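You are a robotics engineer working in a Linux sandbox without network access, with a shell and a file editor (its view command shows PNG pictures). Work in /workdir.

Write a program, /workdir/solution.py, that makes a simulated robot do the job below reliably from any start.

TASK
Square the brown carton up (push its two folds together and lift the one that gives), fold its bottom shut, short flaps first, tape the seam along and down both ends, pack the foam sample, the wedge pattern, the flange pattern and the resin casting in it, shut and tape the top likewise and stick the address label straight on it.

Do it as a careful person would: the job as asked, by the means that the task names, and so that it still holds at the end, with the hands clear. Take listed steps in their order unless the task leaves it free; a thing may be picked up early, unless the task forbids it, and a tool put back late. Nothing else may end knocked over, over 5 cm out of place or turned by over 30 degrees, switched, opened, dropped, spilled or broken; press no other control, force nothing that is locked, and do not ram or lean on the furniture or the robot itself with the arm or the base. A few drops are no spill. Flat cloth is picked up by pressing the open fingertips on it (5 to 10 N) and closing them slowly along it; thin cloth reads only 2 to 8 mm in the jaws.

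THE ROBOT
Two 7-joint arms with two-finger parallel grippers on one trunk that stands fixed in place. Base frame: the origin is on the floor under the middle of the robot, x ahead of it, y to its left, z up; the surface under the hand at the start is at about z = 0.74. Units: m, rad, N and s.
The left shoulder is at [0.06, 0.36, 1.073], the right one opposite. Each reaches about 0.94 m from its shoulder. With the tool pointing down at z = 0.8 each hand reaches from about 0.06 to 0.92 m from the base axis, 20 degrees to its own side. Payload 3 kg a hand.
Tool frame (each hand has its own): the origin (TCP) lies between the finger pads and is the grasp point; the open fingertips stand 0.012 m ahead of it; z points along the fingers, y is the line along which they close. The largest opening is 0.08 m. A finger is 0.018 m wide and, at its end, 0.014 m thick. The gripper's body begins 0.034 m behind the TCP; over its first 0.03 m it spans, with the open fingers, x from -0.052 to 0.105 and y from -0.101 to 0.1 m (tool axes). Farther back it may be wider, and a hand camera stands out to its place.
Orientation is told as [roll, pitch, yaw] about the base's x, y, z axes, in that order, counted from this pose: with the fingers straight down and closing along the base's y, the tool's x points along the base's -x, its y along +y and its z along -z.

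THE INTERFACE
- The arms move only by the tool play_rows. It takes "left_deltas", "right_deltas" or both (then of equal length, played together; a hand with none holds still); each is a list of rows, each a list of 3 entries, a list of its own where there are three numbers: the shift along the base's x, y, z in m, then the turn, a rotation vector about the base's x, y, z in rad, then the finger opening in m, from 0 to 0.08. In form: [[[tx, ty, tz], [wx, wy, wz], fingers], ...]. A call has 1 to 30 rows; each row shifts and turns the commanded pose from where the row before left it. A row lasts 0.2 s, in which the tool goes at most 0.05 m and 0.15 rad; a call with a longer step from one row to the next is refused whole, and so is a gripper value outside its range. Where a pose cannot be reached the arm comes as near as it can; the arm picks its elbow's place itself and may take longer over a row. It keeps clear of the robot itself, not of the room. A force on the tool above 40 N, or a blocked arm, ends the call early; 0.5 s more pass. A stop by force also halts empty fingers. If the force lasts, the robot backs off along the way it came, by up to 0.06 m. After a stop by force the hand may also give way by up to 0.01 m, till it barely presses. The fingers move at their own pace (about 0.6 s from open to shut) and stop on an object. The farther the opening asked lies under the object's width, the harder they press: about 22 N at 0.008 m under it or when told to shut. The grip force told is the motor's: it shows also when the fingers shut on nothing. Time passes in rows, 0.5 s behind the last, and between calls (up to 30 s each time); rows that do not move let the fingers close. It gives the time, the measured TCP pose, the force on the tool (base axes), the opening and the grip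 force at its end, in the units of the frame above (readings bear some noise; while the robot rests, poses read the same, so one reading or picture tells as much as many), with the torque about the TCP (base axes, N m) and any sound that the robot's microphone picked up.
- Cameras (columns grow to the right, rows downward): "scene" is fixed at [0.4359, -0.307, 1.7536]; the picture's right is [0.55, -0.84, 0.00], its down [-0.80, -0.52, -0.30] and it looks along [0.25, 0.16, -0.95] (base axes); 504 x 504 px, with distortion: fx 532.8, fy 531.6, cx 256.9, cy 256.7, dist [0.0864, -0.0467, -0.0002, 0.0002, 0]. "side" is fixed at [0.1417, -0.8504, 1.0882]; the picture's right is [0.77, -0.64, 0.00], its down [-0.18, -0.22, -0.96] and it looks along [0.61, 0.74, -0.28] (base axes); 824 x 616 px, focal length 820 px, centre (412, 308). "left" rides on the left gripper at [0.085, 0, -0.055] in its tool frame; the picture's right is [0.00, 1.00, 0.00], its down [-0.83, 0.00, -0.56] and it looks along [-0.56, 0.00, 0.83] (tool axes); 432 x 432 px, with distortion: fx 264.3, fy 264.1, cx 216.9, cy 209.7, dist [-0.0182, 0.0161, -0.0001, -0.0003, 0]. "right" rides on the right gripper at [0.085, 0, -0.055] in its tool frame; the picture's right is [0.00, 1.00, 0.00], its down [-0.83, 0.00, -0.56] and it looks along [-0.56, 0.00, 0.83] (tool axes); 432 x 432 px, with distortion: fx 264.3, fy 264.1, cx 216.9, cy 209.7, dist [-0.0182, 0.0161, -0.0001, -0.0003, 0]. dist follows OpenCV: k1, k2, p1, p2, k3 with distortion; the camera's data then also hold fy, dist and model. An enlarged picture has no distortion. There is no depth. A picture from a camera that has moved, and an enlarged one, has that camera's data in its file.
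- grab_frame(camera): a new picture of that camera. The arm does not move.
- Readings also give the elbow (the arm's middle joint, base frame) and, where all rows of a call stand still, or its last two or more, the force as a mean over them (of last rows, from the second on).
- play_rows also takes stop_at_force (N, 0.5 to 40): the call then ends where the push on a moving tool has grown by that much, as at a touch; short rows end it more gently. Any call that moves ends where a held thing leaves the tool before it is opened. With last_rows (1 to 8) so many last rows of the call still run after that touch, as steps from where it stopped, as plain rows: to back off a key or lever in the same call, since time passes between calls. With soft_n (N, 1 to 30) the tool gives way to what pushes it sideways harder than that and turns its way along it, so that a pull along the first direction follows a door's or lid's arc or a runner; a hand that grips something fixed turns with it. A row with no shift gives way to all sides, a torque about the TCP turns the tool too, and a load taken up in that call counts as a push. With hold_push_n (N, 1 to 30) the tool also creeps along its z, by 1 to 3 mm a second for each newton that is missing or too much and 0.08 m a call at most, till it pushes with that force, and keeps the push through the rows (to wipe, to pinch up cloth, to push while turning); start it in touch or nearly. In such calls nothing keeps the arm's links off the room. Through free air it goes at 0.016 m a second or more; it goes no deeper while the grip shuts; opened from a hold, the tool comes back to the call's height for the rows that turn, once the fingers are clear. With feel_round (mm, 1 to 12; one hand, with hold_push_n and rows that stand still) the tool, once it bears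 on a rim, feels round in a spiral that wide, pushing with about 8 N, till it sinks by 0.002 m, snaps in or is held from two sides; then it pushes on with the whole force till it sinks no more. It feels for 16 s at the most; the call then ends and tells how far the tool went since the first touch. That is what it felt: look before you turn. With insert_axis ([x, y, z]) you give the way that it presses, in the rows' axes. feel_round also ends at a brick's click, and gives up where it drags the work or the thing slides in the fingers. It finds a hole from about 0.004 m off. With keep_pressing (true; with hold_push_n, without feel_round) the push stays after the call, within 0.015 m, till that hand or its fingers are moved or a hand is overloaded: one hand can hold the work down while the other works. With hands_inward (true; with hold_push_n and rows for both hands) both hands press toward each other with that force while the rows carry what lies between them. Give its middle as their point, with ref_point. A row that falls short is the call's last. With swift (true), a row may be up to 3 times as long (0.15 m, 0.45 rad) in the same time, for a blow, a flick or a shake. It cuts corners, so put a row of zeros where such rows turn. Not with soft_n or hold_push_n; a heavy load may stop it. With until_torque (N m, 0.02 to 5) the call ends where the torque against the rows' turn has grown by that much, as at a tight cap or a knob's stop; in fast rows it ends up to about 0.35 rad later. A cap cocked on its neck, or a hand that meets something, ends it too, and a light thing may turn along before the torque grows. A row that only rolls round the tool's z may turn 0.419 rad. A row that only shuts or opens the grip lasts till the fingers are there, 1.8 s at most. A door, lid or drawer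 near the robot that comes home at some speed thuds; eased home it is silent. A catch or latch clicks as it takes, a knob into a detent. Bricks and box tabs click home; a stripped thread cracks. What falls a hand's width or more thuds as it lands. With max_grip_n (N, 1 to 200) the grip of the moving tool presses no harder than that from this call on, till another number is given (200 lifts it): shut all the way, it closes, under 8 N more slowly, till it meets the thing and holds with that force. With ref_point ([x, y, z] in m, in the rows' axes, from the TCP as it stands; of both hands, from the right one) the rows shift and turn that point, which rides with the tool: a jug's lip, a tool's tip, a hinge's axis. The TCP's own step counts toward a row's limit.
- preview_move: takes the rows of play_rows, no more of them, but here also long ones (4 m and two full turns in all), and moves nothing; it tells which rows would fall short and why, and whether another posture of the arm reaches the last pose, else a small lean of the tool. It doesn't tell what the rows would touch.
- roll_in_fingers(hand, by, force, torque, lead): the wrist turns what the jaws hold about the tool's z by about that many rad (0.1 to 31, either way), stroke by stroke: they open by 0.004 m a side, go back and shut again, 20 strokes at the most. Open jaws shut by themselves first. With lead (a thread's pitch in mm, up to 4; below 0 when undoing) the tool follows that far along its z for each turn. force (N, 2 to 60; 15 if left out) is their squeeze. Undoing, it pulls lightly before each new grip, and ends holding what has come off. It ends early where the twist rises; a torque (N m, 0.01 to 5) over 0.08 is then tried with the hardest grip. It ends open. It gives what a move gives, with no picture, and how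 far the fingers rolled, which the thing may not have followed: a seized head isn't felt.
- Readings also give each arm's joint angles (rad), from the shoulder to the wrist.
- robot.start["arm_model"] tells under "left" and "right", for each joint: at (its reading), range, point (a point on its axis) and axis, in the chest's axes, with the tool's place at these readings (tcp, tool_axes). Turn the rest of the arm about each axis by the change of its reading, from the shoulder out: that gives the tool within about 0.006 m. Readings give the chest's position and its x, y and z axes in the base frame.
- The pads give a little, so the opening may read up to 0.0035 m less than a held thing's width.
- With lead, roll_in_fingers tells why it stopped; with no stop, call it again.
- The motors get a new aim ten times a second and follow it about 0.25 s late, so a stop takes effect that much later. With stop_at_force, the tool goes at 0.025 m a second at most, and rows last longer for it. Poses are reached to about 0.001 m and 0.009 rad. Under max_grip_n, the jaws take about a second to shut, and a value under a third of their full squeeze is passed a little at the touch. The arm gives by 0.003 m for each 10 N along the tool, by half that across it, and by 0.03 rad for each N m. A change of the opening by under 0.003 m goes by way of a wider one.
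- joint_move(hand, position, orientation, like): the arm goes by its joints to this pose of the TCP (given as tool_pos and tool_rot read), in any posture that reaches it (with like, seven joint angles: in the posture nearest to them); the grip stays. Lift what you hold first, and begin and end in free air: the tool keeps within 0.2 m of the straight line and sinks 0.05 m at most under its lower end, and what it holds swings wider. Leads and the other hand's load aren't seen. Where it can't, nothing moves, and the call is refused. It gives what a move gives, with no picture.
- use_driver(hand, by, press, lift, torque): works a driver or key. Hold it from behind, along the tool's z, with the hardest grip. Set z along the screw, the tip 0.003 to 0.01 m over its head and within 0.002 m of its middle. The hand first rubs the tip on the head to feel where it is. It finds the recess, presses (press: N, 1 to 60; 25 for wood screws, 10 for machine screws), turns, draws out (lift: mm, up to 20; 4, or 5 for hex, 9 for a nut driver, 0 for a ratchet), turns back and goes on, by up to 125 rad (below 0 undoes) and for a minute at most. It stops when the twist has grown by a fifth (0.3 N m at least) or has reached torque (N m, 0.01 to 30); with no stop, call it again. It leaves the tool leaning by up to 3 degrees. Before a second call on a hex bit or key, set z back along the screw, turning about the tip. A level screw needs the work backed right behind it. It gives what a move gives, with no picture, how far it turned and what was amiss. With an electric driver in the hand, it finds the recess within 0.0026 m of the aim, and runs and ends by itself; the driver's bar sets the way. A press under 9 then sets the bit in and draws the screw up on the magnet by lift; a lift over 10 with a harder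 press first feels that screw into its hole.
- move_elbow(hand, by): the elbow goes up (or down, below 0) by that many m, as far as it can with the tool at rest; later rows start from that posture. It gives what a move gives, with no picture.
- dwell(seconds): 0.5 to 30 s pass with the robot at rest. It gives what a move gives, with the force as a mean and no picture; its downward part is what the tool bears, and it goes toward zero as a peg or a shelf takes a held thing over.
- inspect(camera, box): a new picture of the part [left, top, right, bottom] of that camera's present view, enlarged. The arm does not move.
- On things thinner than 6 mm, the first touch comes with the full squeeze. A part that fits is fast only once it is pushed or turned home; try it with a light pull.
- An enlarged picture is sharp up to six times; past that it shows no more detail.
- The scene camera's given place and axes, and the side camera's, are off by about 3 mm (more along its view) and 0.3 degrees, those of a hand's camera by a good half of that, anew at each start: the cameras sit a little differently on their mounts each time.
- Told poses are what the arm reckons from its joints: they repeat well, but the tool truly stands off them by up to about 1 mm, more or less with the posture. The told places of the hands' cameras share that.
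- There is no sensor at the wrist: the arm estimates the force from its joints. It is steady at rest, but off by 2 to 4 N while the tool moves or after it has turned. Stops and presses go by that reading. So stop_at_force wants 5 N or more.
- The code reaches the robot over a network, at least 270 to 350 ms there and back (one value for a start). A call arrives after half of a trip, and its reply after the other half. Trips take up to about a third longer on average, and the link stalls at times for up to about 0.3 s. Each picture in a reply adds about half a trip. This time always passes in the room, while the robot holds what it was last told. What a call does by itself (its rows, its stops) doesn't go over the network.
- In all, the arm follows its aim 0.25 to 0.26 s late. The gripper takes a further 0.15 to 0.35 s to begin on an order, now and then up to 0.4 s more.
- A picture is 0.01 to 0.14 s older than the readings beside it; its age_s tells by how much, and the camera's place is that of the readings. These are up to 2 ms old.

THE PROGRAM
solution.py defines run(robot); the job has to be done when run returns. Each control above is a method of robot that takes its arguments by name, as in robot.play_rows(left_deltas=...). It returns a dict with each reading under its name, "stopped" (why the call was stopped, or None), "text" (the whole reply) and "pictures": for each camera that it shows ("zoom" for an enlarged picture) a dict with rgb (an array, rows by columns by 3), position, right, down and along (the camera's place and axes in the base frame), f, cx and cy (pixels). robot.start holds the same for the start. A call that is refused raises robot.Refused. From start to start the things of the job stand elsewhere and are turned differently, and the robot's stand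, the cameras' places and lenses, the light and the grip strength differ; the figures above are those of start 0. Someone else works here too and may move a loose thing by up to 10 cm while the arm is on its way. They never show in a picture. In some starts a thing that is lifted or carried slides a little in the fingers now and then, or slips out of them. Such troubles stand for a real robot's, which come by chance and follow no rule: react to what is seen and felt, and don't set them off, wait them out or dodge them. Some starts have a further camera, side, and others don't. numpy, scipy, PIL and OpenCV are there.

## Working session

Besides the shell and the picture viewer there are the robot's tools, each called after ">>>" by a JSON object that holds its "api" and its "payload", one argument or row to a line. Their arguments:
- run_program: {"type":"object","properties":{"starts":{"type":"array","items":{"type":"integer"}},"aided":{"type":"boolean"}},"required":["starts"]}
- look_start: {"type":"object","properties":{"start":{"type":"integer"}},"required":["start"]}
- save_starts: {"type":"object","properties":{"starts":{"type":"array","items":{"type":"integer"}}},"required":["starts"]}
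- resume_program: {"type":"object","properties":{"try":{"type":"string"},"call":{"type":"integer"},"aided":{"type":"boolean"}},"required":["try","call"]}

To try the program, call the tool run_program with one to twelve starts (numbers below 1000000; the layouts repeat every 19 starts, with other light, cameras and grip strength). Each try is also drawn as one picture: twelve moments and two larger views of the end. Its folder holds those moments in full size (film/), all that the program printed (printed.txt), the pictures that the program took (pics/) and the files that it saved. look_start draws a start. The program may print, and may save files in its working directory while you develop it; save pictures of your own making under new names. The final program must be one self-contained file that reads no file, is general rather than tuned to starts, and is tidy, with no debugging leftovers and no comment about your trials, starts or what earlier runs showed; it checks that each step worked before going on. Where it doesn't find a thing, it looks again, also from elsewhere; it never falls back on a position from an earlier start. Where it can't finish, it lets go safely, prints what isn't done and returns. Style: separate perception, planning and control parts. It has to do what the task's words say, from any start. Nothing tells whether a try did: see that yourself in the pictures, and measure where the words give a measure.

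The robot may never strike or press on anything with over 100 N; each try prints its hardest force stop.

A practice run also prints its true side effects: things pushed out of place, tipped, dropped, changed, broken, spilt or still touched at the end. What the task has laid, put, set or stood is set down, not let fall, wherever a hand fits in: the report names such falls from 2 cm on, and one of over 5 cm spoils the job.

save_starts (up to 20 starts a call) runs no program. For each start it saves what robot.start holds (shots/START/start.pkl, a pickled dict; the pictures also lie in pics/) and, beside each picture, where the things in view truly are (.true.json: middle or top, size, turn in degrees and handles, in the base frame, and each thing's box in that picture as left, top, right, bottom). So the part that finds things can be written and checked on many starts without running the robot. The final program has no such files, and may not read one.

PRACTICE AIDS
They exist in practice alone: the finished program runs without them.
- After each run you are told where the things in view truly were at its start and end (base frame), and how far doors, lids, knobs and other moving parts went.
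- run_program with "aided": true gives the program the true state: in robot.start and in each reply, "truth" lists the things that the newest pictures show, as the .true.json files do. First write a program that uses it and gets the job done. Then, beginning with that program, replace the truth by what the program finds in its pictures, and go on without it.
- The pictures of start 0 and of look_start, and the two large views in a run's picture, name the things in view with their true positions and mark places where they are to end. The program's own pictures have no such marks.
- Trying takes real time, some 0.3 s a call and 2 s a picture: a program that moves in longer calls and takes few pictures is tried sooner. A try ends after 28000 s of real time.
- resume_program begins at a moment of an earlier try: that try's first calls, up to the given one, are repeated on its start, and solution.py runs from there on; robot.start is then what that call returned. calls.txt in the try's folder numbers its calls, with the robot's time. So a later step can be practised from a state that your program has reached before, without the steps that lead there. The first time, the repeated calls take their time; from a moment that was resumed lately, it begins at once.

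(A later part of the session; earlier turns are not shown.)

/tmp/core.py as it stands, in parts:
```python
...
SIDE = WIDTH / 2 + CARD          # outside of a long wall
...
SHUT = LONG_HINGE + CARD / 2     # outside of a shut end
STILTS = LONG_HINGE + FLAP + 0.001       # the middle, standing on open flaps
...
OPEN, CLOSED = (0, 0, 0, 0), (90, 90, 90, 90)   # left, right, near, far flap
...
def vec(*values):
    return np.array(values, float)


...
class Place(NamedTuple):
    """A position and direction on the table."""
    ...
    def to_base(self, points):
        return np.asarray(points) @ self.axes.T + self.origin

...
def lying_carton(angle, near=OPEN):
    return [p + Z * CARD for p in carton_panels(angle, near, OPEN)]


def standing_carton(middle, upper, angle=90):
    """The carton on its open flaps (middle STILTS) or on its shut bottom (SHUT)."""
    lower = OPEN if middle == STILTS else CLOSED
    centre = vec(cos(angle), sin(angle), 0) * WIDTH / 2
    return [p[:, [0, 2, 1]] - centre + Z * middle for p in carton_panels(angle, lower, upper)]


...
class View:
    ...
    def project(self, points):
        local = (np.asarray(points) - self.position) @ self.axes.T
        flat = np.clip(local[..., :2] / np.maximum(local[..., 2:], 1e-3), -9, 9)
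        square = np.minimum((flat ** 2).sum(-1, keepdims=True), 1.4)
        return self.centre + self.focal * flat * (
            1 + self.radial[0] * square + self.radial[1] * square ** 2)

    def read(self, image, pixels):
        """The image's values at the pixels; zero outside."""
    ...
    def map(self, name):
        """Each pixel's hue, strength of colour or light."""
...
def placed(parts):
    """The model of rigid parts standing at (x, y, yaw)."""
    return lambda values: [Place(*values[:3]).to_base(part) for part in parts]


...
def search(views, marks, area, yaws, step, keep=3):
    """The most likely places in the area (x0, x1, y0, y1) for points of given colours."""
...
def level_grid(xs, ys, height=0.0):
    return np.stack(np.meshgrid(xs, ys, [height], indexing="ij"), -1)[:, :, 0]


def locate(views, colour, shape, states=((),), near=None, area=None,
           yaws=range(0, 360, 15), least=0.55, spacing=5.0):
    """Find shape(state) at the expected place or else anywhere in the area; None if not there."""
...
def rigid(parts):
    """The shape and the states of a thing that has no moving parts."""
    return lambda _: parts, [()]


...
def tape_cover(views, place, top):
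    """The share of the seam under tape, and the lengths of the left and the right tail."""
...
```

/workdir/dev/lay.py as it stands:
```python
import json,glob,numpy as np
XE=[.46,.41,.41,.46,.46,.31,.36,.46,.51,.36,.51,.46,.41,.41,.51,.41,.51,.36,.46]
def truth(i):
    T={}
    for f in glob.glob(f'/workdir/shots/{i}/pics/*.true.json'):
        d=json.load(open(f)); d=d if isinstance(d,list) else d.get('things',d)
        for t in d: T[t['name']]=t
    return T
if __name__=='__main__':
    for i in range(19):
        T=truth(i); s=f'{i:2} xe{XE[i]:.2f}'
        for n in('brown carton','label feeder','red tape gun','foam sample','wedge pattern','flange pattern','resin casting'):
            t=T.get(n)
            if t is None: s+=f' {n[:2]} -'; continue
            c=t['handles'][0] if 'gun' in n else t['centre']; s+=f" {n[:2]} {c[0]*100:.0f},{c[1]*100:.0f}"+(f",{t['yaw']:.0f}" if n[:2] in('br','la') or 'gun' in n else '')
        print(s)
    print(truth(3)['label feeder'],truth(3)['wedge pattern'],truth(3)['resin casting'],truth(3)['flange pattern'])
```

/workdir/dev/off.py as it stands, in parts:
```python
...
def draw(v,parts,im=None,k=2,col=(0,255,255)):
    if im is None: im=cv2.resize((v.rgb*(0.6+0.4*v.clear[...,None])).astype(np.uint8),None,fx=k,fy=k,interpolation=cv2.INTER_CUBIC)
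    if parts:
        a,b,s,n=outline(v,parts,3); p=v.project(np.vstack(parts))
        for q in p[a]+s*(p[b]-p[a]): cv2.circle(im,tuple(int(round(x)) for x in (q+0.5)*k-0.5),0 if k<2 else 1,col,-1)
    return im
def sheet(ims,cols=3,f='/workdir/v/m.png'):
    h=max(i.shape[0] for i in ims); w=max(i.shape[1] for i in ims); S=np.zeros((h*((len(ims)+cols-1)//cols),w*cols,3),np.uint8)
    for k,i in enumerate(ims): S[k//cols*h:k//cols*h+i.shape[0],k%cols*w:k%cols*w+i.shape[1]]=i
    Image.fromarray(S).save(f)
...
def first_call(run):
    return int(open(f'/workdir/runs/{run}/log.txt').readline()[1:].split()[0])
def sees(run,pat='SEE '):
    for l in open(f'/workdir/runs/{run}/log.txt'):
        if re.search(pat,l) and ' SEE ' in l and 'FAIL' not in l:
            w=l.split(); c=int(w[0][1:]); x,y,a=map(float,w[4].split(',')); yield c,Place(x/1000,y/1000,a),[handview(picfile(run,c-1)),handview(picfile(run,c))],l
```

```bash
cd /workdir; for s in 19 20 21 22 24 26 27 28 30 31 32; do echo == $s; awk '/STEP 12/,/STEP 13/' runs/052_start$s/log.txt | grep -E "  fold_flaps [0-9]|TROUBLE" | sed -E 's/ l[0-9,-]+ F[0-9,-]+ w[0-9]+ q[0-9.,-]+//' | sed -n 3,4p | cut -c1-170; done; grep -h "SHORT" runs/052_*/log.txt | sed -E 's/^\[[0-9 ]+\] +//; s/ [0-9]+  .*SHORT/ /; s/row [0-9]+//; s/short by.*//' | sort | uniq -c | sort -rn | head -20
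```

```text
== 19
[213 568]   fold_flaps 30  r463,-87,894 F0,0,1 w40 q-0.8,-1.3,2.0,2.6,1.2,0.2,0.6
[214 575]   fold_flaps 30  r542,-113,854 F2,-1,10 w40 q-1.3,-1.2,2.2,2.4,1.3,-0.2,0.4
== 20
[205 552]   fold_flaps 30  r446,-86,894 F-6,0,-2 w40 q-0.8,-1.2,2.0,2.6,1.0,0.1,0.8
[206 559]   fold_flaps 30  r525,-110,854 F-2,2,3 w40 q-1.2,-1.1,2.2,2.5,1.0,-0.2,0.7
== 21
[212 574]   fold_flaps 30  r449,-99,893 F1,-1,-2 w40 q-0.6,-1.7,1.9,2.6,1.6,0.5,0.5
[213 575]   fold_flaps 30  r449,-99,893 F1,-1,-2 w40 q-0.6,-1.7,1.9,2.6,1.6,0.5,0.5 SHORT right row 1: the arm would meet the robot's body; short by 0.006 m and 0.0 rad)
== 22
[220 597]   fold_flaps 30  r464,-83,895 F1,1,2 w40 q-0.9,-1.1,1.9,2.6,0.5,0.0,1.2
[221 604]   fold_flaps 30  r543,-108,854 F3,-1,6 w40 q-1.2,-1.2,2.1,2.5,0.4,-0.2,1.1
== 24
[214 576]   fold_flaps 30  r376,-147,918 F-1,-3,1 w40 q-0.2,-0.4,0.9,2.9,-1.1,0.3,2.1 SHORT right row 18: the arm would meet the robot's body; short by 0.022 m and 0.07 r
[214 576] TROUBLE a pose is out of reach
== 26
[211 559]   fold_flaps 30  r464,-84,895 F1,-0,-0 w40 q-0.9,-1.1,1.9,2.6,0.5,-0.0,1.1
[212 567]   fold_flaps 30  r543,-109,854 F1,-0,7 w40 q-1.2,-1.2,2.1,2.5,0.5,-0.2,1.1
== 27
[210 558]   fold_flaps 30  r490,-85,893 F-4,0,-0 w40 q-1.0,-1.1,1.8,2.6,-0.1,-0.1,1.6
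[211 564]   fold_flaps 30  r570,-110,854 F-2,-1,9 w40 q-1.3,-1.2,2.0,2.4,-0.1,-0.2,1.6
== 28
[267 665]   fold_flaps 30  r443,-99,896 F-3,0,-4 w40 q-0.6,-1.7,2.0,2.6,1.6,0.5,0.5
[268 667]   fold_flaps 30  r450,-101,900 F-2,2,-5 w40 q-0.6,-1.7,1.9,2.6,1.6,0.5,0.4 SHORT right row 3: the arm would meet the robot's body; short by 0.006 m and 0.0 rad)
== 30
[210 572]   fold_flaps 30  r463,-93,894 F-0,-3,-1 w40 q-0.8,-1.3,2.0,2.6,1.2,0.1,0.6
[211 579]   fold_flaps 30  r543,-117,853 F0,-2,5 w40 q-1.3,-1.1,2.2,2.4,1.2,-0.3,0.4
== 31
[221 603]   fold_flaps 30  r468,-86,894 F0,1,0 w40 q-0.8,-1.3,2.0,2.5,1.2,0.1,0.6
[222 610]   fold_flaps 30  r548,-110,854 F0,-0,6 w40 q-1.3,-1.2,2.2,2.3,1.2,-0.2,0.4
== 32
[231 637]   fold_flaps 30  r445,-81,893 F3,-1,-1 w40 q-0.7,-1.3,2.0,2.6,1.0,0.1,0.8
[232 644]   fold_flaps 30  r525,-106,854 F3,-2,9 w40 q-1.2,-1.2,2.1,2.5,1.0,-0.1,0.7
     35 let_go/back_off  left : the arm is stretched; 
     16 flare  left : the arm is stretched; 
     15 fold_flaps  right : the arm would meet the robot's body; 
      8 flare/see_flaps/see_carton/travel  right : joint 5, 6 at its end (1 is at the shoulder); 
      7 let_go/back_off  right : the arm would meet the robot's body; 
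      3 turn_upright/carry  left : the arm is stretched; 
      3 tape/lay_tape  left : the arm would meet the other arm; 
      3 flare/see_flaps/see_carton/travel  right : joint 3, 5, 6 at its end (1 is at the shoulder); 
```

```bash
cd /workdir; awk '/STEP 6/,/STEP 7/' runs/052_start29/log.txt | cut -c1-200 | head -50; echo; awk '/STEP 12/,0' runs/052_start28/log.txt | grep -vE "back_off|travel" | cut -c1-220 | head -24
```

```text
[105 306] STEP 6 turn the carton upright
[106 308]   turn_upright/see_carton/travel 3  l540,53,1131 F0,0,-3 w80 q-0.1,-0.0,0.6,2.0,0.1,1.1,-0.7 r450,-236,1131 F1,0,-2 w80 q0.6,-0.5,-0.2,2.5,-0.1,1.1,-0.2
[108 308] SEE turn_upright 608,-126,-107.4 stage 0 [] score 0.79 d1.0,2.5,0.6 h129 a88 [90. 90. 90. 90.] cpu0.1
[109 316]   turn_upright/carry 30  l632,-66,900 F-0,8,-4 w50 q0.0,1.2,0.6,1.1,0.5,1.5,-1.0 r589,-319,899 F2,-8,-4 w50 q0.4,0.8,-0.8,1.7,1.2,2.0,-1.7
[110 323]   turn_upright/carry 27  l616,-22,965 F2,2,-5 w50 q-0.6,0.9,1.3,2.1,0.5,-0.1,-2.3 r569,-395,964 F1,-3,-5 w50 q0.7,0.1,-1.0,2.4,1.5,1.1,-3.1
[111 326]   turn_upright/see_carton/travel 11  l510,-45,1132 F1,0,-4 w80 q-0.1,0.1,0.9,1.8,-0.1,1.1,-0.2 r471,-346,1132 F-0,-2,-3 w80 q-0.1,-0.5,0.1,2.4,0.1,1.1,-0.8
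[113 326] SEE turn_upright 643,-210,-97.5 stage 0 [] score 0.80 d34.2,-0.6,-0.6 h84 a88 [nan nan nan nan] cpu0.1
[114 334]   turn_upright/carry 30  l622,-83,916 F-0,7,-5 w50 q-0.2,1.1,0.9,1.4,0.3,1.1,-1.1 r591,-337,916 F-1,-8,-4 w50 q-0.1,0.5,-0.1,1.9,0.8,1.6,-1.7
[115 340]   turn_upright/carry 24  l616,-21,964 F2,3,-6 w50 q-0.6,1.0,1.2,2.2,-0.0,-0.1,-1.8 r571,-395,964 F1,-2,-6 w50 q-0.2,0.1,-0.1,2.4,1.4,1.0,-3.1
[116 343]   turn_upright/see_carton/travel 11  l509,-44,1131 F0,0,-4 w80 q-0.3,0.1,1.0,1.8,-0.1,1.1,-0.2 r473,-346,1132 F1,-0,-3 w80 q-0.5,-0.6,0.5,2.4,0.4,1.2,-1.0
[117 346] JM turn_upright/see_carton/travel/reposture left 509,-45,1131 [ 0.7  0.1  0.1  1.8  0.   1.1 -0.3] None
[119 346] SEE turn_upright 656,-216,-97.1 stage 0 [] score 0.89 d0.1,-0.8,0.9 h50 a88 [2. 2. 1. 1.] cpu0.1
[120 353]   turn_upright/carry 30  l670,-83,884 F-3,-0,-4 w50 q0.3,1.5,0.3,0.4,0.8,1.7,-0.9 r640,-343,884 F2,-0,-2 w50 q-0.5,0.9,0.3,1.5,0.6,1.7,-1.3 SHORT left row 23: the arm is stretched; short by 
[121 354]   turn_upright/carry 30  l670,-85,884 F-2,-2,-5 w50 q0.3,1.5,0.3,0.4,0.8,1.7,-0.9 r641,-340,884 F2,0,-1 w50 q-0.5,0.9,0.3,1.5,0.6,1.7,-1.3 SHORT left row 1: the arm is stretched; short by 0.
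[122 355]   turn_upright/carry 30  l670,-86,885 F-2,-1,-4 w50 q0.3,1.5,0.4,0.4,0.7,1.7,-0.9 r641,-340,891 F1,-0,-3 w50 q-0.5,0.9,0.3,1.5,0.6,1.7,-1.3 SHORT left row 1: the arm is stretched; short by 0
[123 362]   turn_upright/carry 30  l616,-21,964 F3,3,-6 w50 q-0.6,1.0,1.2,2.2,-0.3,-0.1,-1.6 r570,-395,963 F0,-2,-6 w50 q-0.8,0.1,0.5,2.4,1.4,1.0,-3.1
[124 366]   turn_upright/see_carton/travel 11  l509,-45,1132 F0,-0,-5 w80 q-0.4,0.2,1.2,1.8,-0.2,1.1,-0.2 r472,-347,1131 F-1,-1,-3 w80 q-1.0,-0.8,0.8,2.4,0.7,1.3,-1.3
[125 369] JM turn_upright/see_carton/travel/reposture left 509,-45,1131 [ 0.7  0.1  0.1  1.8  0.   1.1 -0.3] None
[127 369] SEE turn_upright 609,-209,-95.3 stage 1 [] score 0.83 d-79.9,9.2,-0.2 h83 a88 [nan nan nan nan] cpu0.1
[128 377]   turn_upright/carry 30  l628,-83,874 F-1,9,-4 w50 q0.4,0.9,0.1,1.3,1.0,1.3,-1.4 r597,-336,874 F1,-9,-4 w50 q-1.0,0.8,0.9,1.9,0.3,1.2,-1.4
[129 383]   turn_upright/carry 23  l610,-20,944 F2,3,-4 w50 q0.2,0.4,0.3,2.0,1.7,0.5,-2.9 r565,-394,944 F2,-3,-4 w50 q-1.8,0.9,1.4,2.5,0.2,0.3,-2.3
[129 383] TROUBLE it doesn't turn over
[132 386]   let_go/back_off 4  l604,-3,967 F2,3,-5 w50 q0.2,0.3,0.3,2.1,1.6,0.5,-2.9
[133 387]   let_go/back_off 4  r555,-410,967 F1,-3,-4 w50 q-1.9,0.9,1.5,2.6,0.1,0.4,-2.3
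[134 391]   let_go/back_off 12  l604,-2,1070 F2,3,-6 w50 q0.2,0.1,0.3,2.1,1.4,0.6,-2.6
[135 394]   let_go/back_off 12  r555,-410,1070 F1,-2,-6 w50 q-2.1,0.9,1.8,2.5,0.2,0.6,-2.1
[136 397]   turn_upright/see_carton/travel 10  l508,-45,1132 F0,1,-4 w80 q0.4,0.1,0.4,1.8,-0.0,1.1,-0.3 r472,-345,1130 F0,-0,-3 w80 q-2.5,0.6,2.6,2.4,-0.3,1.2,-0.5
[137 403] JM turn_upright/see_carton/travel/reposture right 472,-346,1131 [ 0.  -0.5 -0.   2.4  0.1  1.1 -0.8] None
[139 403] SEE turn_upright 606,-210,-96.0 stage 0 [] score 0.78 d-0.5,0.8,1.0 h129 a88 [90. 90. 90. 90.] cpu0.1
[139 403] STEP 7 open the top wide

[258 637] STEP 12 fold the top shut
[261 642] SEE fold_flaps/see_flaps 566,-136,-107.6 stage 0 [ -0.  -2. -29. -24.] score 0.87 d-0.7,-1.2,-0.6 h50 a90 [ -1.  -0. -30. -22.] cpu0.3
[262 650]   fold_flaps 30  l535,-51,840 F-2,-1,4 w0 q0.3,0.6,0.4,2.0,0.8,0.6,-0.4 r492,-189,840 F2,10,1 w0 q-1.6,-0.5,2.0,2.5,1.7,0.9,-0.7
[263 654]   fold_flaps 13  l562,34,993 F1,3,-1 w0 q0.1,0.2,0.4,2.0,0.8,0.9,-0.4 r465,-274,995 F-0,4,-2 w0 q-1.0,-0.6,0.9,2.7,1.3,1.2,-0.6
[266 657] SEE fold_flaps/see_flaps 567,-136,-106.5 stage 0 [ 70.  66. -30. -24.] score 0.93 d0.6,-1.6,-0.5 h50 a90 [ 57.  58. -30. -22.] cpu0.2
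[267 665]   fold_flaps 30  l610,-151,839 F-3,3,6 w80 q0.4,1.0,0.5,1.3,-0.5,1.0,-2.5 r443,-99,896 F-3,0,-4 w40 q-0.6,-1.7,2.0,2.6,1.6,0.5,0.5
[268 667]   fold_flaps 30  l610,-151,839 F-2,3,6 w80 q0.4,1.0,0.5,1.3,-0.5,1.0,-2.5 r450,-101,900 F-2,2,-5 w40 q-0.6,-1.7,1.9,2.6,1.6,0.5,0.4 SHORT right row 3: the arm would meet the robot's body; short by 0.006 m and 0
[269 668]   fold_flaps 30  l610,-151,839 F-2,3,6 w80 q0.4,1.0,0.5,1.3,-0.5,1.0,-2.5 r450,-101,900 F-2,2,-5 w40 q-0.6,-1.7,1.9,2.6,1.6,0.5,0.4 SHORT right row 1: the arm would meet the robot's body; short by 0.016 m and 0
[270 669]   fold_flaps 30  l610,-151,839 F-2,2,6 w80 q0.4,1.0,0.5,1.3,-0.5,1.0,-2.5 r450,-101,900 F-2,1,-5 w40 q-0.6,-1.7,1.9,2.6,1.6,0.5,0.4 SHORT right row 1: the arm would meet the robot's body; short by 0.022 m and 0
[270 669] TROUBLE a pose is out of reach
[283 687] SEE fold_flaps/see_flaps 567,-136,-106.3 stage 0 [ 88.  83.  89. -24.] score 0.95 d0.1,-2.8,-0.3 h50 a90 [ 57.  58. -22. -22.] cpu0.2
[284 693]   fold_flaps 30  l614,-131,963 F-0,-0,-1 w80 q0.3,0.8,0.7,1.3,-0.5,1.2,-2.5 r436,-154,922 F-1,1,-2 w40 q-0.7,-1.3,1.8,2.7,1.5,0.4,0.2 STOP stopped in row 21 (right hand): the force on the tool passed its limit 
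[284 693] TROUBLE stopped in row 21 (right hand): the force on the tool passed its limit at 40 N (the readings are from after the stop); the commanded pose is now the measured one
[295 713] SEE fold_flaps/see_flaps 570,-135,-106.4 stage 0 [ 89.  84.  89. -24.] score 0.93 d0.1,-1.9,-0.4 h50 a90 [ 57.  58. -23. -22.] cpu0.2
[296 720] MOVED fold_flaps 569,-132,-107.0 -> 629,-122,-115.0
[296 720]   fold_flaps 30  l614,-147,886 F0,1,-1 w80 q0.3,1.0,0.7,1.2,-0.7,1.1,-2.4 r485,-116,915 F-5,2,2 w44 q-0.8,-1.4,1.9,2.6,1.3,0.2,0.4 STOP stopped in row 25 (right hand): the force on the tool passed its limit at 
[296 720] TROUBLE stopped in row 25 (right hand): the force on the tool passed its limit at 42 N (the readings are from after the stop); the commanded pose is now the measured one
[307 738] SEE fold_flaps/see_flaps 627,-124,-115.6 stage 0 [ 68.  66. -24. -27.] score 0.93 d-2.0,-1.8,-0.6 h50 a90 [ 57.  58. -25. -22.] cpu0.2
[308 747]   fold_flaps/see_flaps 30  l462,400,1139 F2,2,-0 w80 q-0.7,-0.4,0.5,2.2,0.1,1.6,-0.2 r478,-84,900 F2,-1,-0 w3 q-1.1,-0.5,1.9,2.5,0.3,0.3,-0.7
[309 751]   fold_flaps/see_flaps 11  l462,400,1139 F0,2,1 w80 q-0.7,-0.4,0.5,2.2,0.1,1.5,-0.2 r459,-88,1000 F0,-2,-1 w59 q-0.5,-0.5,1.2,2.6,0.2,0.5,-0.8
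[312 754] SEE fold_flaps/see_flaps 567,-121,-106.9 stage 0 [ 88.  83.  89. -23.] score 0.91 d1.0,-3.3,0.1 h50 a90 [ 57.  58. -24. -22.] cpu0.3
[313 762] MOVED fold_flaps 566,-117,-107.0 -> 639,-127,-121.0
[313 762]   fold_flaps 30  l609,-140,844 F4,2,5 w79 q0.2,1.0,0.7,1.3,-0.8,1.1,-2.3 r491,-101,910 F-3,3,1 w44 q-0.9,-1.3,1.9,2.5,1.1,0.1,0.6 STOP stopped in row 30 (right hand): the force on the tool passed its limit at 5
[313 762] TROUBLE stopped in row 30 (right hand): the force on the tool passed its limit at 52 N (the readings are from after the stop); the commanded pose is now the measured one
```

```bash
cd /workdir; cat dev/off.py; grep -h "SEE turn_upright" runs/052_*/log.txt | cut -c1-110 | head -50
```

```text
import sys,glob,json,time,pickle; sys.path.insert(0,'/workdir/dev')
exec(open('/tmp/core.py').read())
from lay import XE,truth
from PIL import Image
np.set_printoptions(precision=3,suppress=True,linewidth=170)
def load(f):
    f=f[:-4] if f.endswith('.png') else f
    c=json.load(open(f+'.json')); c['rgb']=np.array(Image.open(f+'.png').convert('RGB')); return c
def toolof(v):
    A=np.array([[0,1,0],[-0.829,0,-0.559],[-0.559,0,0.829]]); R=v.axes.T@A; return Pose(v.position-R@vec(0.085,0,-0.055),R)
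def handview(f,opening=0.08,white=None):
    v=View(load(f),white); P=toolof(v); v.hide([P.carry(p) for p in hand_parts(opening)[:4]]); return v
def draw(v,parts,im=None,k=2,col=(0,255,255)):
    if im is None: im=cv2.resize((v.rgb*(0.6+0.4*v.clear[...,None])).astype(np.uint8),None,fx=k,fy=k,interpolation=cv2.INTER_CUBIC)
    if parts:
        a,b,s,n=outline(v,parts,3); p=v.project(np.vstack(parts))
        for q in p[a]+s*(p[b]-p[a]): cv2.circle(im,tuple(int(round(x)) for x in (q+0.5)*k-0.5),0 if k<2 else 1,col,-1)
    return im
def sheet(ims,cols=3,f='/workdir/v/m.png'):
    h=max(i.shape[0] for i in ims); w=max(i.shape[1] for i in ims); S=np.zeros((h*((len(ims)+cols-1)//cols),w*cols,3),np.uint8)
    for k,i in enumerate(ims): S[k//cols*h:k//cols*h+i.shape[0],k%cols*w:k%cols*w+i.shape[1]]=i
    Image.fromarray(S).save(f)
def picfile(run,call):
    """file of the picture taken in this call of a fresh try"""
    calls=[l.split() for l in open(f'/workdir/runs/{run}/calls.txt') if l[0].isdigit()]
    n=sum(c[3] in('grab_frame','inspect') for c in calls if int(c[0])<=call and int(c[0])>first_call(run))
    return sorted(f for f in glob.glob(f'/workdir/runs/{run}/pics/*.png') if '/000_' not in f)[n-1]
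def first_call(run):
    return int(open(f'/workdir/runs/{run}/log.txt').readline()[1:].split()[0])
def sees(run,pat='SEE '):
    for l in open(f'/workdir/runs/{run}/log.txt'):
        if re.search(pat,l) and ' SEE ' in l and 'FAIL' not in l:
            w=l.split(); c=int(w[0][1:]); x,y,a=map(float,w[4].split(',')); yield c,Place(x/1000,y/1000,a),[handview(picfile(run,c-1)),handview(picfile(run,c))],l
[114 312] SEE turn_upright 580,-119,-106.4 stage 0 [] score 0.87 d1.5,0.0,-0.4 h129 a89 [90. 90. 90. 90.] cpu0
[119 325] SEE turn_upright/bring_shut_carton/see_shut_carton 559,-165,-97.8 stage 0 [] score 0.86 d1.7,0.7,0.2
[124 342] SEE turn_upright 559,-166,-96.6 stage 1 [] score 0.92 d0.3,0.5,0.3 h84 a89 [nan nan nan nan] cpu0.1
[130 361] SEE turn_upright 560,-164,-97.1 stage 0 [] score 0.90 d1.0,0.8,-0.1 h50 a89 [ 0. -0.  1.  0.] cpu0.1
[106 289] SEE turn_upright 560,-132,-106.2 stage 0 [] score 0.83 d-0.6,1.3,-0.2 h129 a89 [90. 90. 90. 90.] cpu
[111 302] SEE turn_upright/bring_shut_carton/see_shut_carton 545,-193,-97.1 stage 0 [] score 0.83 d-1.2,2.0,-0
[116 319] SEE turn_upright 543,-195,-97.1 stage 1 [] score 0.92 d-2.3,-0.0,-0.1 h84 a89 [nan nan nan nan] cpu0
[121 336] SEE turn_upright 544,-195,-97.5 stage 0 [] score 0.94 d-1.3,0.3,-0.5 h50 a89 [ 0. -0.  1.  0.] cpu0.
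[114 316] SEE turn_upright 562,-138,-105.4 stage 0 [] score 0.90 d1.7,1.9,-0.4 h129 a89 [90. 90. 90. 90.] cpu0
[119 332] SEE turn_upright/bring_shut_carton/see_shut_carton 504,-284,-97.0 stage 0 [] score 0.86 d0.9,1.2,-1.
[124 349] SEE turn_upright 504,-285,-96.9 stage 1 [] score 0.93 d0.7,1.1,0.0 h84 a89 [nan nan nan nan] cpu0.1
[129 366] SEE turn_upright 504,-283,-97.8 stage 0 [] score 0.97 d0.5,1.0,0.2 h50 a89 [0. 0. 0. 1.] cpu0.1
[119 331] SEE turn_upright 574,-128,-105.8 stage 0 [] score 0.90 d0.8,-0.5,0.2 h129 a89 [90. 90. 90. 90.] cpu0
[125 355] SEE turn_upright 562,-212,-97.2 stage 1 [] score 1.00 d0.5,-1.6,-0.3 h84 a89 [nan nan nan nan] cpu0.
[131 376] SEE turn_upright 559,-209,-97.2 stage 0 [] score 0.98 d0.5,0.0,-0.2 h50 a89 [-0. -0.  1.  1.] cpu0.1
[114 309] SEE turn_upright 566,-119,-105.7 stage 0 [] score 0.92 d1.4,2.2,0.3 h129 a89 [90. 90. 90. 90.] cpu0.
[119 326] SEE turn_upright/bring_shut_carton/see_shut_carton 485,-313,-97.3 stage 0 [] score 0.93 d0.1,1.2,-0.
[124 342] SEE turn_upright 484,-313,-97.0 stage 1 [] score 0.93 d-0.0,2.2,-0.1 h84 a89 [nan nan nan nan] cpu0.
[129 359] SEE turn_upright 485,-313,-96.8 stage 0 [] score 0.96 d-0.2,2.2,0.2 h50 a89 [ 0.  0. -0.  1.] cpu0.1
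[106 282] SEE turn_upright 577,-124,-106.9 stage 0 [] score 0.90 d1.3,0.7,0.1 h129 a89 [90. 90. 90. 90.] cpu0.
[112 303] SEE turn_upright 576,-209,-96.9 stage 1 [] score 0.99 d0.0,1.4,0.0 h84 a89 [nan nan nan nan] cpu0.1
[118 324] SEE turn_upright 576,-208,-97.4 stage 0 [] score 0.98 d-0.1,2.2,-0.4 h50 a89 [ 0. -0.  1.  1.] cpu0.
[100 275] SEE turn_upright 600,-119,-106.6 stage 0 [] score 0.89 d-1.1,0.9,-0.6 h129 a89 [90. 90. 90. 90.] cpu
[106 296] SEE turn_upright 603,-208,-96.5 stage 1 [] score 0.96 d-2.5,2.2,-0.2 h84 a89 [nan nan nan nan] cpu0.
[111 313] SEE turn_upright 604,-207,-97.3 stage 0 [] score 0.98 d-1.9,1.5,0.7 h50 a89 [ 0. -0.  1.  1.] cpu0.1
[149 381] SEE turn_upright 564,-124,-107.8 stage 0 [] score 0.89 d-0.6,-4.1,-0.8 h129 a90 [90. 90. 90. 90.] cp
[154 396] SEE turn_upright/bring_shut_carton/see_shut_carton 500,-269,-97.1 stage 0 [] score 0.91 d0.5,-2.5,-0
[159 413] SEE turn_upright 502,-272,-97.3 stage 1 [] score 0.86 d1.6,-2.2,-0.4 h84 a90 [nan nan nan nan] cpu0.
[164 430] SEE turn_upright 499,-273,-98.0 stage 0 [] score 0.91 d-0.7,-2.3,-1.0 h50 a90 [-0. -0. -0.  1.] cpu0
[108 308] SEE turn_upright 608,-126,-107.4 stage 0 [] score 0.79 d1.0,2.5,0.6 h129 a88 [90. 90. 90. 90.] cpu0.
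[113 326] SEE turn_upright 643,-210,-97.5 stage 0 [] score 0.80 d34.2,-0.6,-0.6 h84 a88 [nan nan nan nan] cpu0
[119 346] SEE turn_upright 656,-216,-97.1 stage 0 [] score 0.89 d0.1,-0.8,0.9 h50 a88 [2. 2. 1. 1.] cpu0.1
[127 369] SEE turn_upright 609,-209,-95.3 stage 1 [] score 0.83 d-79.9,9.2,-0.2 h83 a88 [nan nan nan nan] cpu0
[139 403] SEE turn_upright 606,-210,-96.0 stage 0 [] score 0.78 d-0.5,0.8,1.0 h129 a88 [90. 90. 90. 90.] cpu0.
[116 324] SEE turn_upright 574,-130,-104.9 stage 0 [] score 0.88 d1.0,-1.5,0.1 h129 a89 [90. 90. 90. 90.] cpu0
[122 347] SEE turn_upright 576,-211,-96.8 stage 1 [] score 0.98 d0.1,-1.2,-0.4 h84 a89 [nan nan nan nan] cpu0.
[127 363] SEE turn_upright 575,-211,-97.1 stage 0 [] score 0.99 d-0.2,-0.8,-0.1 h50 a89 [ 0. -0.  1.  1.] cpu0
[122 332] SEE turn_upright 575,-131,-107.2 stage 0 [] score 0.87 d3.1,-1.0,-0.2 h129 a89 [90. 90. 90. 90.] cpu
[127 347] SEE turn_upright/bring_shut_carton/see_shut_carton 541,-208,-94.8 stage 0 [] score 0.88 d2.2,0.4,0.2
[133 369] SEE turn_upright 548,-208,-97.6 stage 1 [] score 0.90 d1.6,2.0,-0.6 h84 a89 [nan nan nan nan] cpu0.1
[138 386] SEE turn_upright 547,-208,-97.6 stage 0 [] score 0.97 d1.4,1.9,-0.6 h50 a89 [ 0. -0.  0.  1.] cpu0.1
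[132 372] SEE turn_upright 560,-126,-106.3 stage 0 [] score 0.91 d-1.8,-0.6,-0.3 h129 a89 [90. 90. 90. 90.] cp
[137 387] SEE turn_upright/bring_shut_carton/see_shut_carton 515,-238,-97.3 stage 0 [] score 0.93 d-2.6,-0.2,-
[142 404] SEE turn_upright 511,-241,-97.1 stage 1 [] score 0.98 d-2.4,-0.6,-0.2 h84 a89 [nan nan nan nan] cpu0
[148 426] SEE turn_upright 513,-239,-97.1 stage 0 [] score 0.98 d-2.7,-0.3,-0.1 h50 a89 [ 0. -0. -0.  1.] cpu0
```

```bash
cd /workdir; cat > /tmp/t1.py <<'E'
exec(open('/workdir/dev/off.py').read())
ims=[]
for c,p,views,l in sees('052_start29','SEE turn_upright '):
    if c in (108,113,127):
        for v in views:
            sh=standing_carton(STILTS,CLOSED) if c==108 else lying_carton(90,CLOSED)
            pp=p if c!=113 else Place(0.609,-0.2095,-97)
            ims.append(draw(v,placed(sh)(pp),k=1))
sheet(ims[0::2]+ims[1::2],3)
E
python /tmp/t1.py
```

```text
(no output)
```

View /workdir/v/m.png

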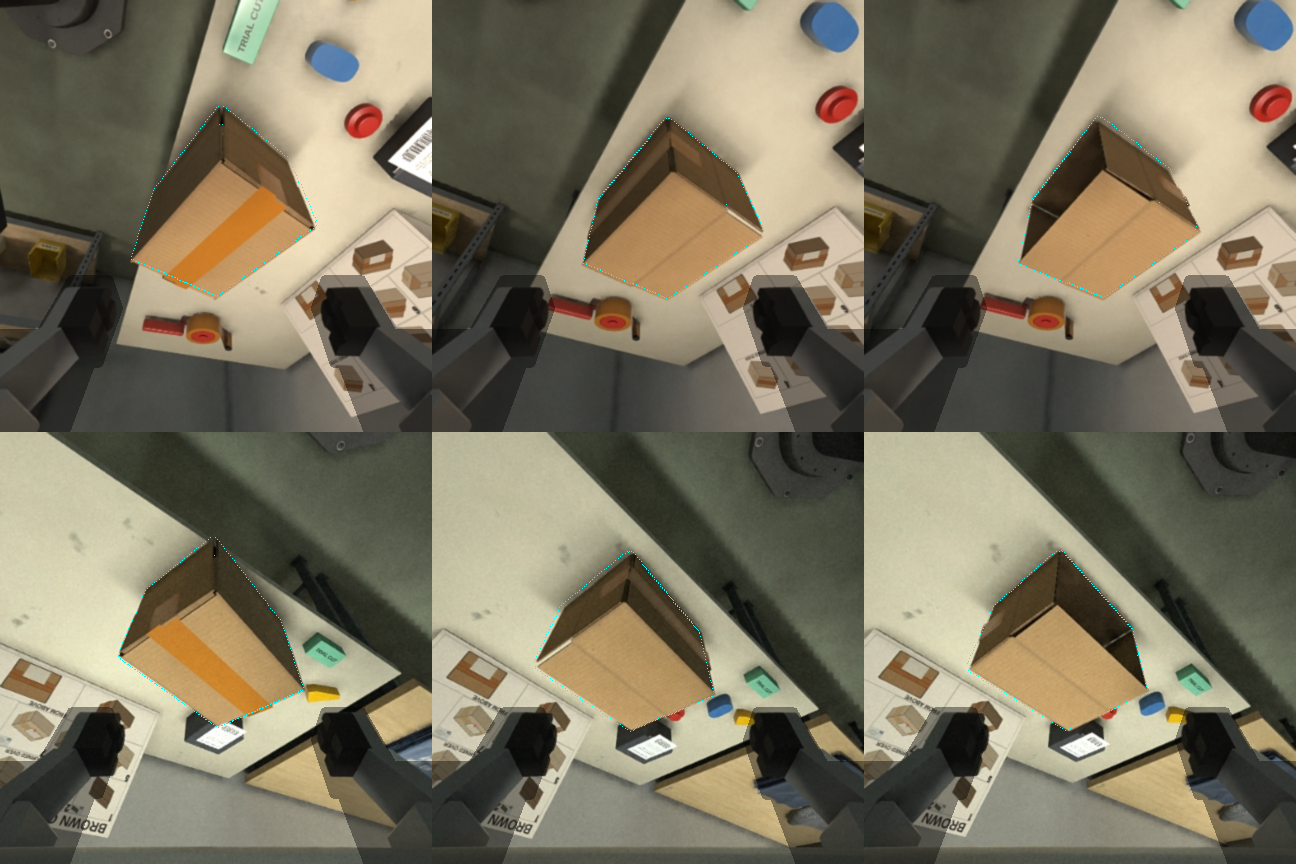

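```bash
cd /workdir; cat > /tmp/t1.py <<'E'
exec(open('/workdir/dev/off.py').read())
import os
for run in sorted(os.listdir('runs')):
    if not re.match('04[567]|052',run): continue
    if first_call(run)>10: continue
    try: S=list(sees(run,'SEE turn_upright '))
    except Exception as e: print(run,'err'); continue
    out=[]
    for c,p,views,l in S:
        h=re.search(r' h(\d+)',l); h=h and int(h.group(1))
        fs=[locate(views,'card',*rigid(sh),p,least=0.3) for sh in (standing_carton(STILTS,CLOSED),lying_carton(90,CLOSED))]
        def top(f,z,ys):
            if f is None: return -1
            g=f.place.to_base(level_grid(np.arange(-.09,.091,.01),ys,z)).reshape(-1,3)
            return np.mean([np.percentile(v.read(v.map('light'),v.project(g)),25) for v in views])
        tp=tape_cover(views,fs[0].place,STILTS+SHUT)[0] if fs[0] else -1
        out.append('h%s %.2f/%.2f T%.1f L%.2f,%.2f'%(h,*[f.score if f else 0 for f in fs],tp,top(fs[0],STILTS+SHUT,np.arange(-.06,.061,.01)),top(fs[1],2*SIDE,np.arange(-.03,.11,.01))))
    print(run[4:],' | '.join(out[:4]))
E
python /tmp/t1.py
```

```text
start10 h129 0.88/0.64 T1.0 L0.63,0.63
start13 
start15 
start2 h129 0.92/0.59 T1.0 L0.64,0.64
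start4 h129 0.92/0.59 T1.0 L0.64,0.64
start5 h129 0.92/0.63 T1.0 L0.67,0.67
start6 
start9 h129 0.93/0.54 T1.0 L0.67,0.68 | h84 0.66/0.95 T0.0 L0.77,0.77 | h50 0.82/0.56 T0.0 L0.25,0.25
start10 h129 0.90/0.64 T1.0 L0.63,0.63 | h84 0.70/0.99 T0.0 L0.79,0.79 | h50 0.97/0.66 T0.0 L0.26,0.26
start13 
start15 h129 0.89/0.59 T1.0 L0.64,0.64 | h84 0.63/0.96 T0.0 L0.79,0.79 | h50 0.88/0.58 T0.0 L0.25,0.25
start2 
start4 h129 0.90/0.62 T1.0 L0.64,0.64 | h84 0.60/0.94 T0.0 L0.78,0.77 | h50 0.89/0.60 T0.0 L0.24,0.24
start5 
start6 
start9 
start13 h129 0.88/0.58 T1.0 L0.62,0.62 | h84 0.66/0.99 T0.0 L0.74,0.73 | h50 0.93/0.62 T0.0 L0.23,0.23
start14 
start17 h129 0.83/0.58 T1.0 L0.59,0.60 | h84 0.64/0.93 T0.0 L0.62,0.63 | h50 0.90/0.63 T0.0 L0.23,0.23
start18 h129 0.89/0.65 T1.0 L0.64,0.64 | h84 0.62/0.93 T0.0 L0.75,0.75 | h50 0.91/0.64 T0.0 L0.23,0.23
start2 
start5 
start6 h129 0.89/0.59 T1.0 L0.65,0.65 | h84 0.62/0.97 T0.0 L0.78,0.77 | h50 0.95/0.60 T0.0 L0.24,0.24
start9 h129 0.84/0.55 T1.0 L0.67,0.68 | h84 0.60/0.92 T0.0 L0.77,0.77 | h50 0.85/0.57 T0.0 L0.25,0.25
start19 h129 0.87/0.54 T1.0 L0.62,0.62 | h84 0.67/0.92 T0.0 L0.77,0.76 | h50 0.92/0.58 T0.0 L0.24,0.24
start20 h129 0.83/0.58 T1.0 L0.66,0.66 | h84 0.60/0.92 T0.0 L0.79,0.78 | h50 0.88/0.59 T0.0 L0.24,0.25
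start21 h129 0.90/0.64 T1.0 L0.64,0.64 | h84 0.63/0.93 T0.0 L0.67,0.67 | h50 0.91/0.62 T0.0 L0.30,0.28
start22 h129 0.90/0.62 T1.0 L0.61,0.62 | h84 0.72/1.00 T0.0 L0.77,0.76 | h50 0.94/0.62 T0.0 L0.23,0.23
start24 h129 0.92/0.65 T1.0 L0.66,0.67 | h84 0.58/0.93 T0.0 L0.76,0.75 | h50 0.91/0.63 T0.0 L0.22,0.23
start26 h129 0.90/0.64 T1.0 L0.64,0.64 | h84 0.72/0.99 T0.0 L0.80,0.78 | h50 0.94/0.62 T0.0 L0.27,0.27
start27 h129 0.89/0.63 T1.0 L0.62,0.63 | h84 0.63/0.96 T0.0 L0.79,0.79 | h50 0.93/0.61 T0.0 L0.22,0.22
start28 h129 0.89/0.55 T1.0 L0.67,0.67 | h84 0.59/0.86 T0.0 L0.79,0.78 | h50 0.81/0.54 T0.0 L0.24,0.24
start29 h129 0.78/0.55 T1.0 L0.63,0.63 | h84 0.79/0.79 T0.0 L0.78,0.78 | h50 0.90/0.65 T0.0 L0.27,0.27 | h83 0.67/0.83 T0.0 L0.81,0.81
start30 h129 0.88/0.59 T1.0 L0.62,0.63 | h84 0.73/0.98 T0.0 L0.80,0.79 | h50 0.95/0.62 T0.0 L0.25,0.26
start31 h129 0.87/0.63 T1.0 L0.66,0.66 | h84 0.70/0.90 T0.0 L0.81,0.79 | h50 0.93/0.65 T0.0 L0.25,0.26
start32 h129 0.91/0.65 T1.0 L0.63,0.63 | h84 0.63/0.98 T0.0 L0.75,0.74 | h50 0.95/0.64 T0.0 L0.22,0.22
```

```bash
cd /workdir; for s in 26 31 27; do awk '/STEP 14/,0' runs/052_start$s/log.txt | tail -22 | grep -vE "back_off|travel|END" | cut -c1-250 | tail -9; echo; done; ls runs/052_start26/film; tail -12 runs/052_start26/calls.txt | cut -c1-150
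```

```text
[270 715] LABEL_SEEN middle 554,-95,897 yaw -106.3 true 555,-95,894 254.0 cpu0.0
[271 717]   stick_label 4  l568,-46,918 F1,-2,3 w0 q2.4,-1.5,-1.8,2.0,-0.4,0.6,-3.0
[272 717] LABEL_SEEN middle 554,-95,891 yaw -106.4 true 555,-95,888 254.0 cpu0.0
[273 725]   stick_label 30  l571,-36,863 F-1,-3,2 w12 q2.5,-1.6,-1.9,2.0,-0.3,0.5,-3.1 r549,-109,854 F-3,-1,7 w30 q0.3,0.3,0.2,2.3,0.1,0.4,-0.9
[274 731]   stick_label 30  l599,60,986 F1,-3,-0 w12 q2.3,-1.0,-1.8,2.0,-0.3,0.8,-2.9 r549,-111,854 F-1,1,-1 w0 q0.3,0.3,0.2,2.3,0.1,0.4,-0.9 STOP stopped in row 22 (right hand): the force on the tool passed its limit at 40 N (the readings are from a
[275 733]   stick_label 4  l599,60,986 F1,-3,-0 w12 q2.3,-1.0,-1.8,2.0,-0.3,0.8,-2.9
[280 744] STEP 15 press the label down and check it
[283 748] SEE check_label/see_shut_carton 588,-124,-106.4 stage 0 [] score 0.90 d0.9,0.8,0.6 h50 a89 [90. 90. 90. 90.] cpu0.1
[283 748] FIND_STUCK_LABEL [-0.024 -0.04   0.952] cpu0.1

[287 784] LABEL_SEEN middle 539,-213,896 yaw -100.3 true 538,-212,891 261.0 cpu0.1
[288 786]   stick_label 4  l549,-162,917 F-3,0,4 w0 q-0.3,1.2,1.2,1.9,0.4,0.3,-3.4
[289 786] LABEL_SEEN middle 540,-212,891 yaw -100.2 true 538,-212,886 261.0 cpu0.0
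[290 795]   stick_label 30  l550,-152,864 F-1,1,3 w12 q-0.3,1.4,1.2,1.9,0.2,0.2,-3.4 r536,-228,853 F-3,-1,9 w30 q-0.2,0.3,0.5,2.5,0.1,0.4,-1.2
[291 801]   stick_label 30  l568,-53,986 F-1,0,2 w12 q-0.5,0.7,1.2,2.0,0.2,0.5,-3.0 r536,-230,853 F1,-0,1 w14 q-0.2,0.2,0.5,2.5,0.1,0.4,-1.2 STOP stopped in row 22 (right hand): the force on the tool passed its limit at 40 N (the readings are from af
[292 803]   stick_label 4  l568,-53,986 F-1,0,1 w12 q-0.5,0.7,1.2,2.0,0.2,0.5,-3.0
[297 815] STEP 15 press the label down and check it
[301 824] SEE check_label/see_shut_carton 581,-239,-100.3 stage 0 [] score 0.88 d2.8,0.2,0.7 h50 a89 [90. 90. 90. 90.] cpu0.1
[301 824] FIND_STUCK_LABEL [-0.026 -0.041  1.374] cpu0.1

[267 716]   stick_label 4  l593,-46,917 F-0,-3,-2 w0 q-0.5,1.1,1.1,1.9,0.5,0.6,-3.6
[268 716] LABEL_SEEN middle 575,-94,891 yaw -105.1 true 577,-93,887 255.0 cpu0.0
[269 724]   stick_label 30  l596,-36,864 F-0,-3,-2 w12 q-0.6,1.4,1.2,1.9,0.1,0.6,-3.4 r572,-107,854 F-3,-2,8 w30 q0.3,0.4,0.1,2.2,0.2,0.5,-1.0
[270 732]   stick_label 30  l622,60,986 F-0,-2,-1 w12 q-0.7,0.8,1.2,1.9,0.1,0.8,-3.1 r584,-64,864 F-1,-2,-1 w0 q0.4,0.4,0.1,2.1,0.2,0.5,-0.9
[271 740]   stick_label 30  l622,60,986 F0,-2,-1 w12 q-0.7,0.8,1.2,1.9,0.1,0.8,-3.1 r578,-87,854 F-4,-2,9 w44 q0.4,0.4,0.1,2.2,0.2,0.5,-1.0
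[272 744]   stick_label 17  l622,60,986 F1,-2,-2 w12 q-0.7,0.8,1.2,1.9,0.1,0.8,-3.1 r565,-132,963 F-1,-1,-1 w44 q0.3,0.1,0.1,2.2,0.2,0.7,-1.0
[272 744] STEP 15 press the label down and check it
[276 752] SEE check_label/see_shut_carton 611,-121,-105.6 stage 0 [] score 0.92 d-1.8,1.6,0.4 h50 a89 [90. 90. 90. 90.] cpu0.1
[276 752] FIND_STUCK_LABEL [-0.024 -0.043  0.303] cpu0.1

00_0s.png
01_30s.png
02_73s.png
03_101s.png
04_129s.png
05_177s.png
06_245s.png
07_311s.png
08_387s.png
09_482s.png
10_635s.png
11_749s.png
272 717.6 s grab_frame
273 725.1 s play_rows
274 731.1 s play_rows
275 732.7 s play_rows
276 734.3 s play_rows
277 735.9 s play_rows
278 739.1 s play_rows
279 742.3 s play_rows
280 743.7 s play_rows
281 748.1 s play_rows
282 748.4 s grab_frame
283 748.8 s grab_frame
```

```bash
cd /workdir; cat > /tmp/t1.py <<'E'
exec(open('/workdir/dev/off.py').read())
ims=[]
for run,c in (('052_start26',283),('052_start31',301),('052_start27',276)):
    for c2,p,views,l in sees(run,'check_label'):
        for v in views:
            q=v.project(p.to_base(vec(0,-0.02,0.09))).astype(int)
            ims.append(cv2.resize(v.rgb[q[1]-85:q[1]+85,q[0]-100:q[0]+100].astype(np.uint8),None,fx=2.2,fy=2.2,interpolation=cv2.INTER_CUBIC))
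sheet(ims[0::2]+ims[1::2],3)
E
python /tmp/t1.py
```

```text
(no output)
```

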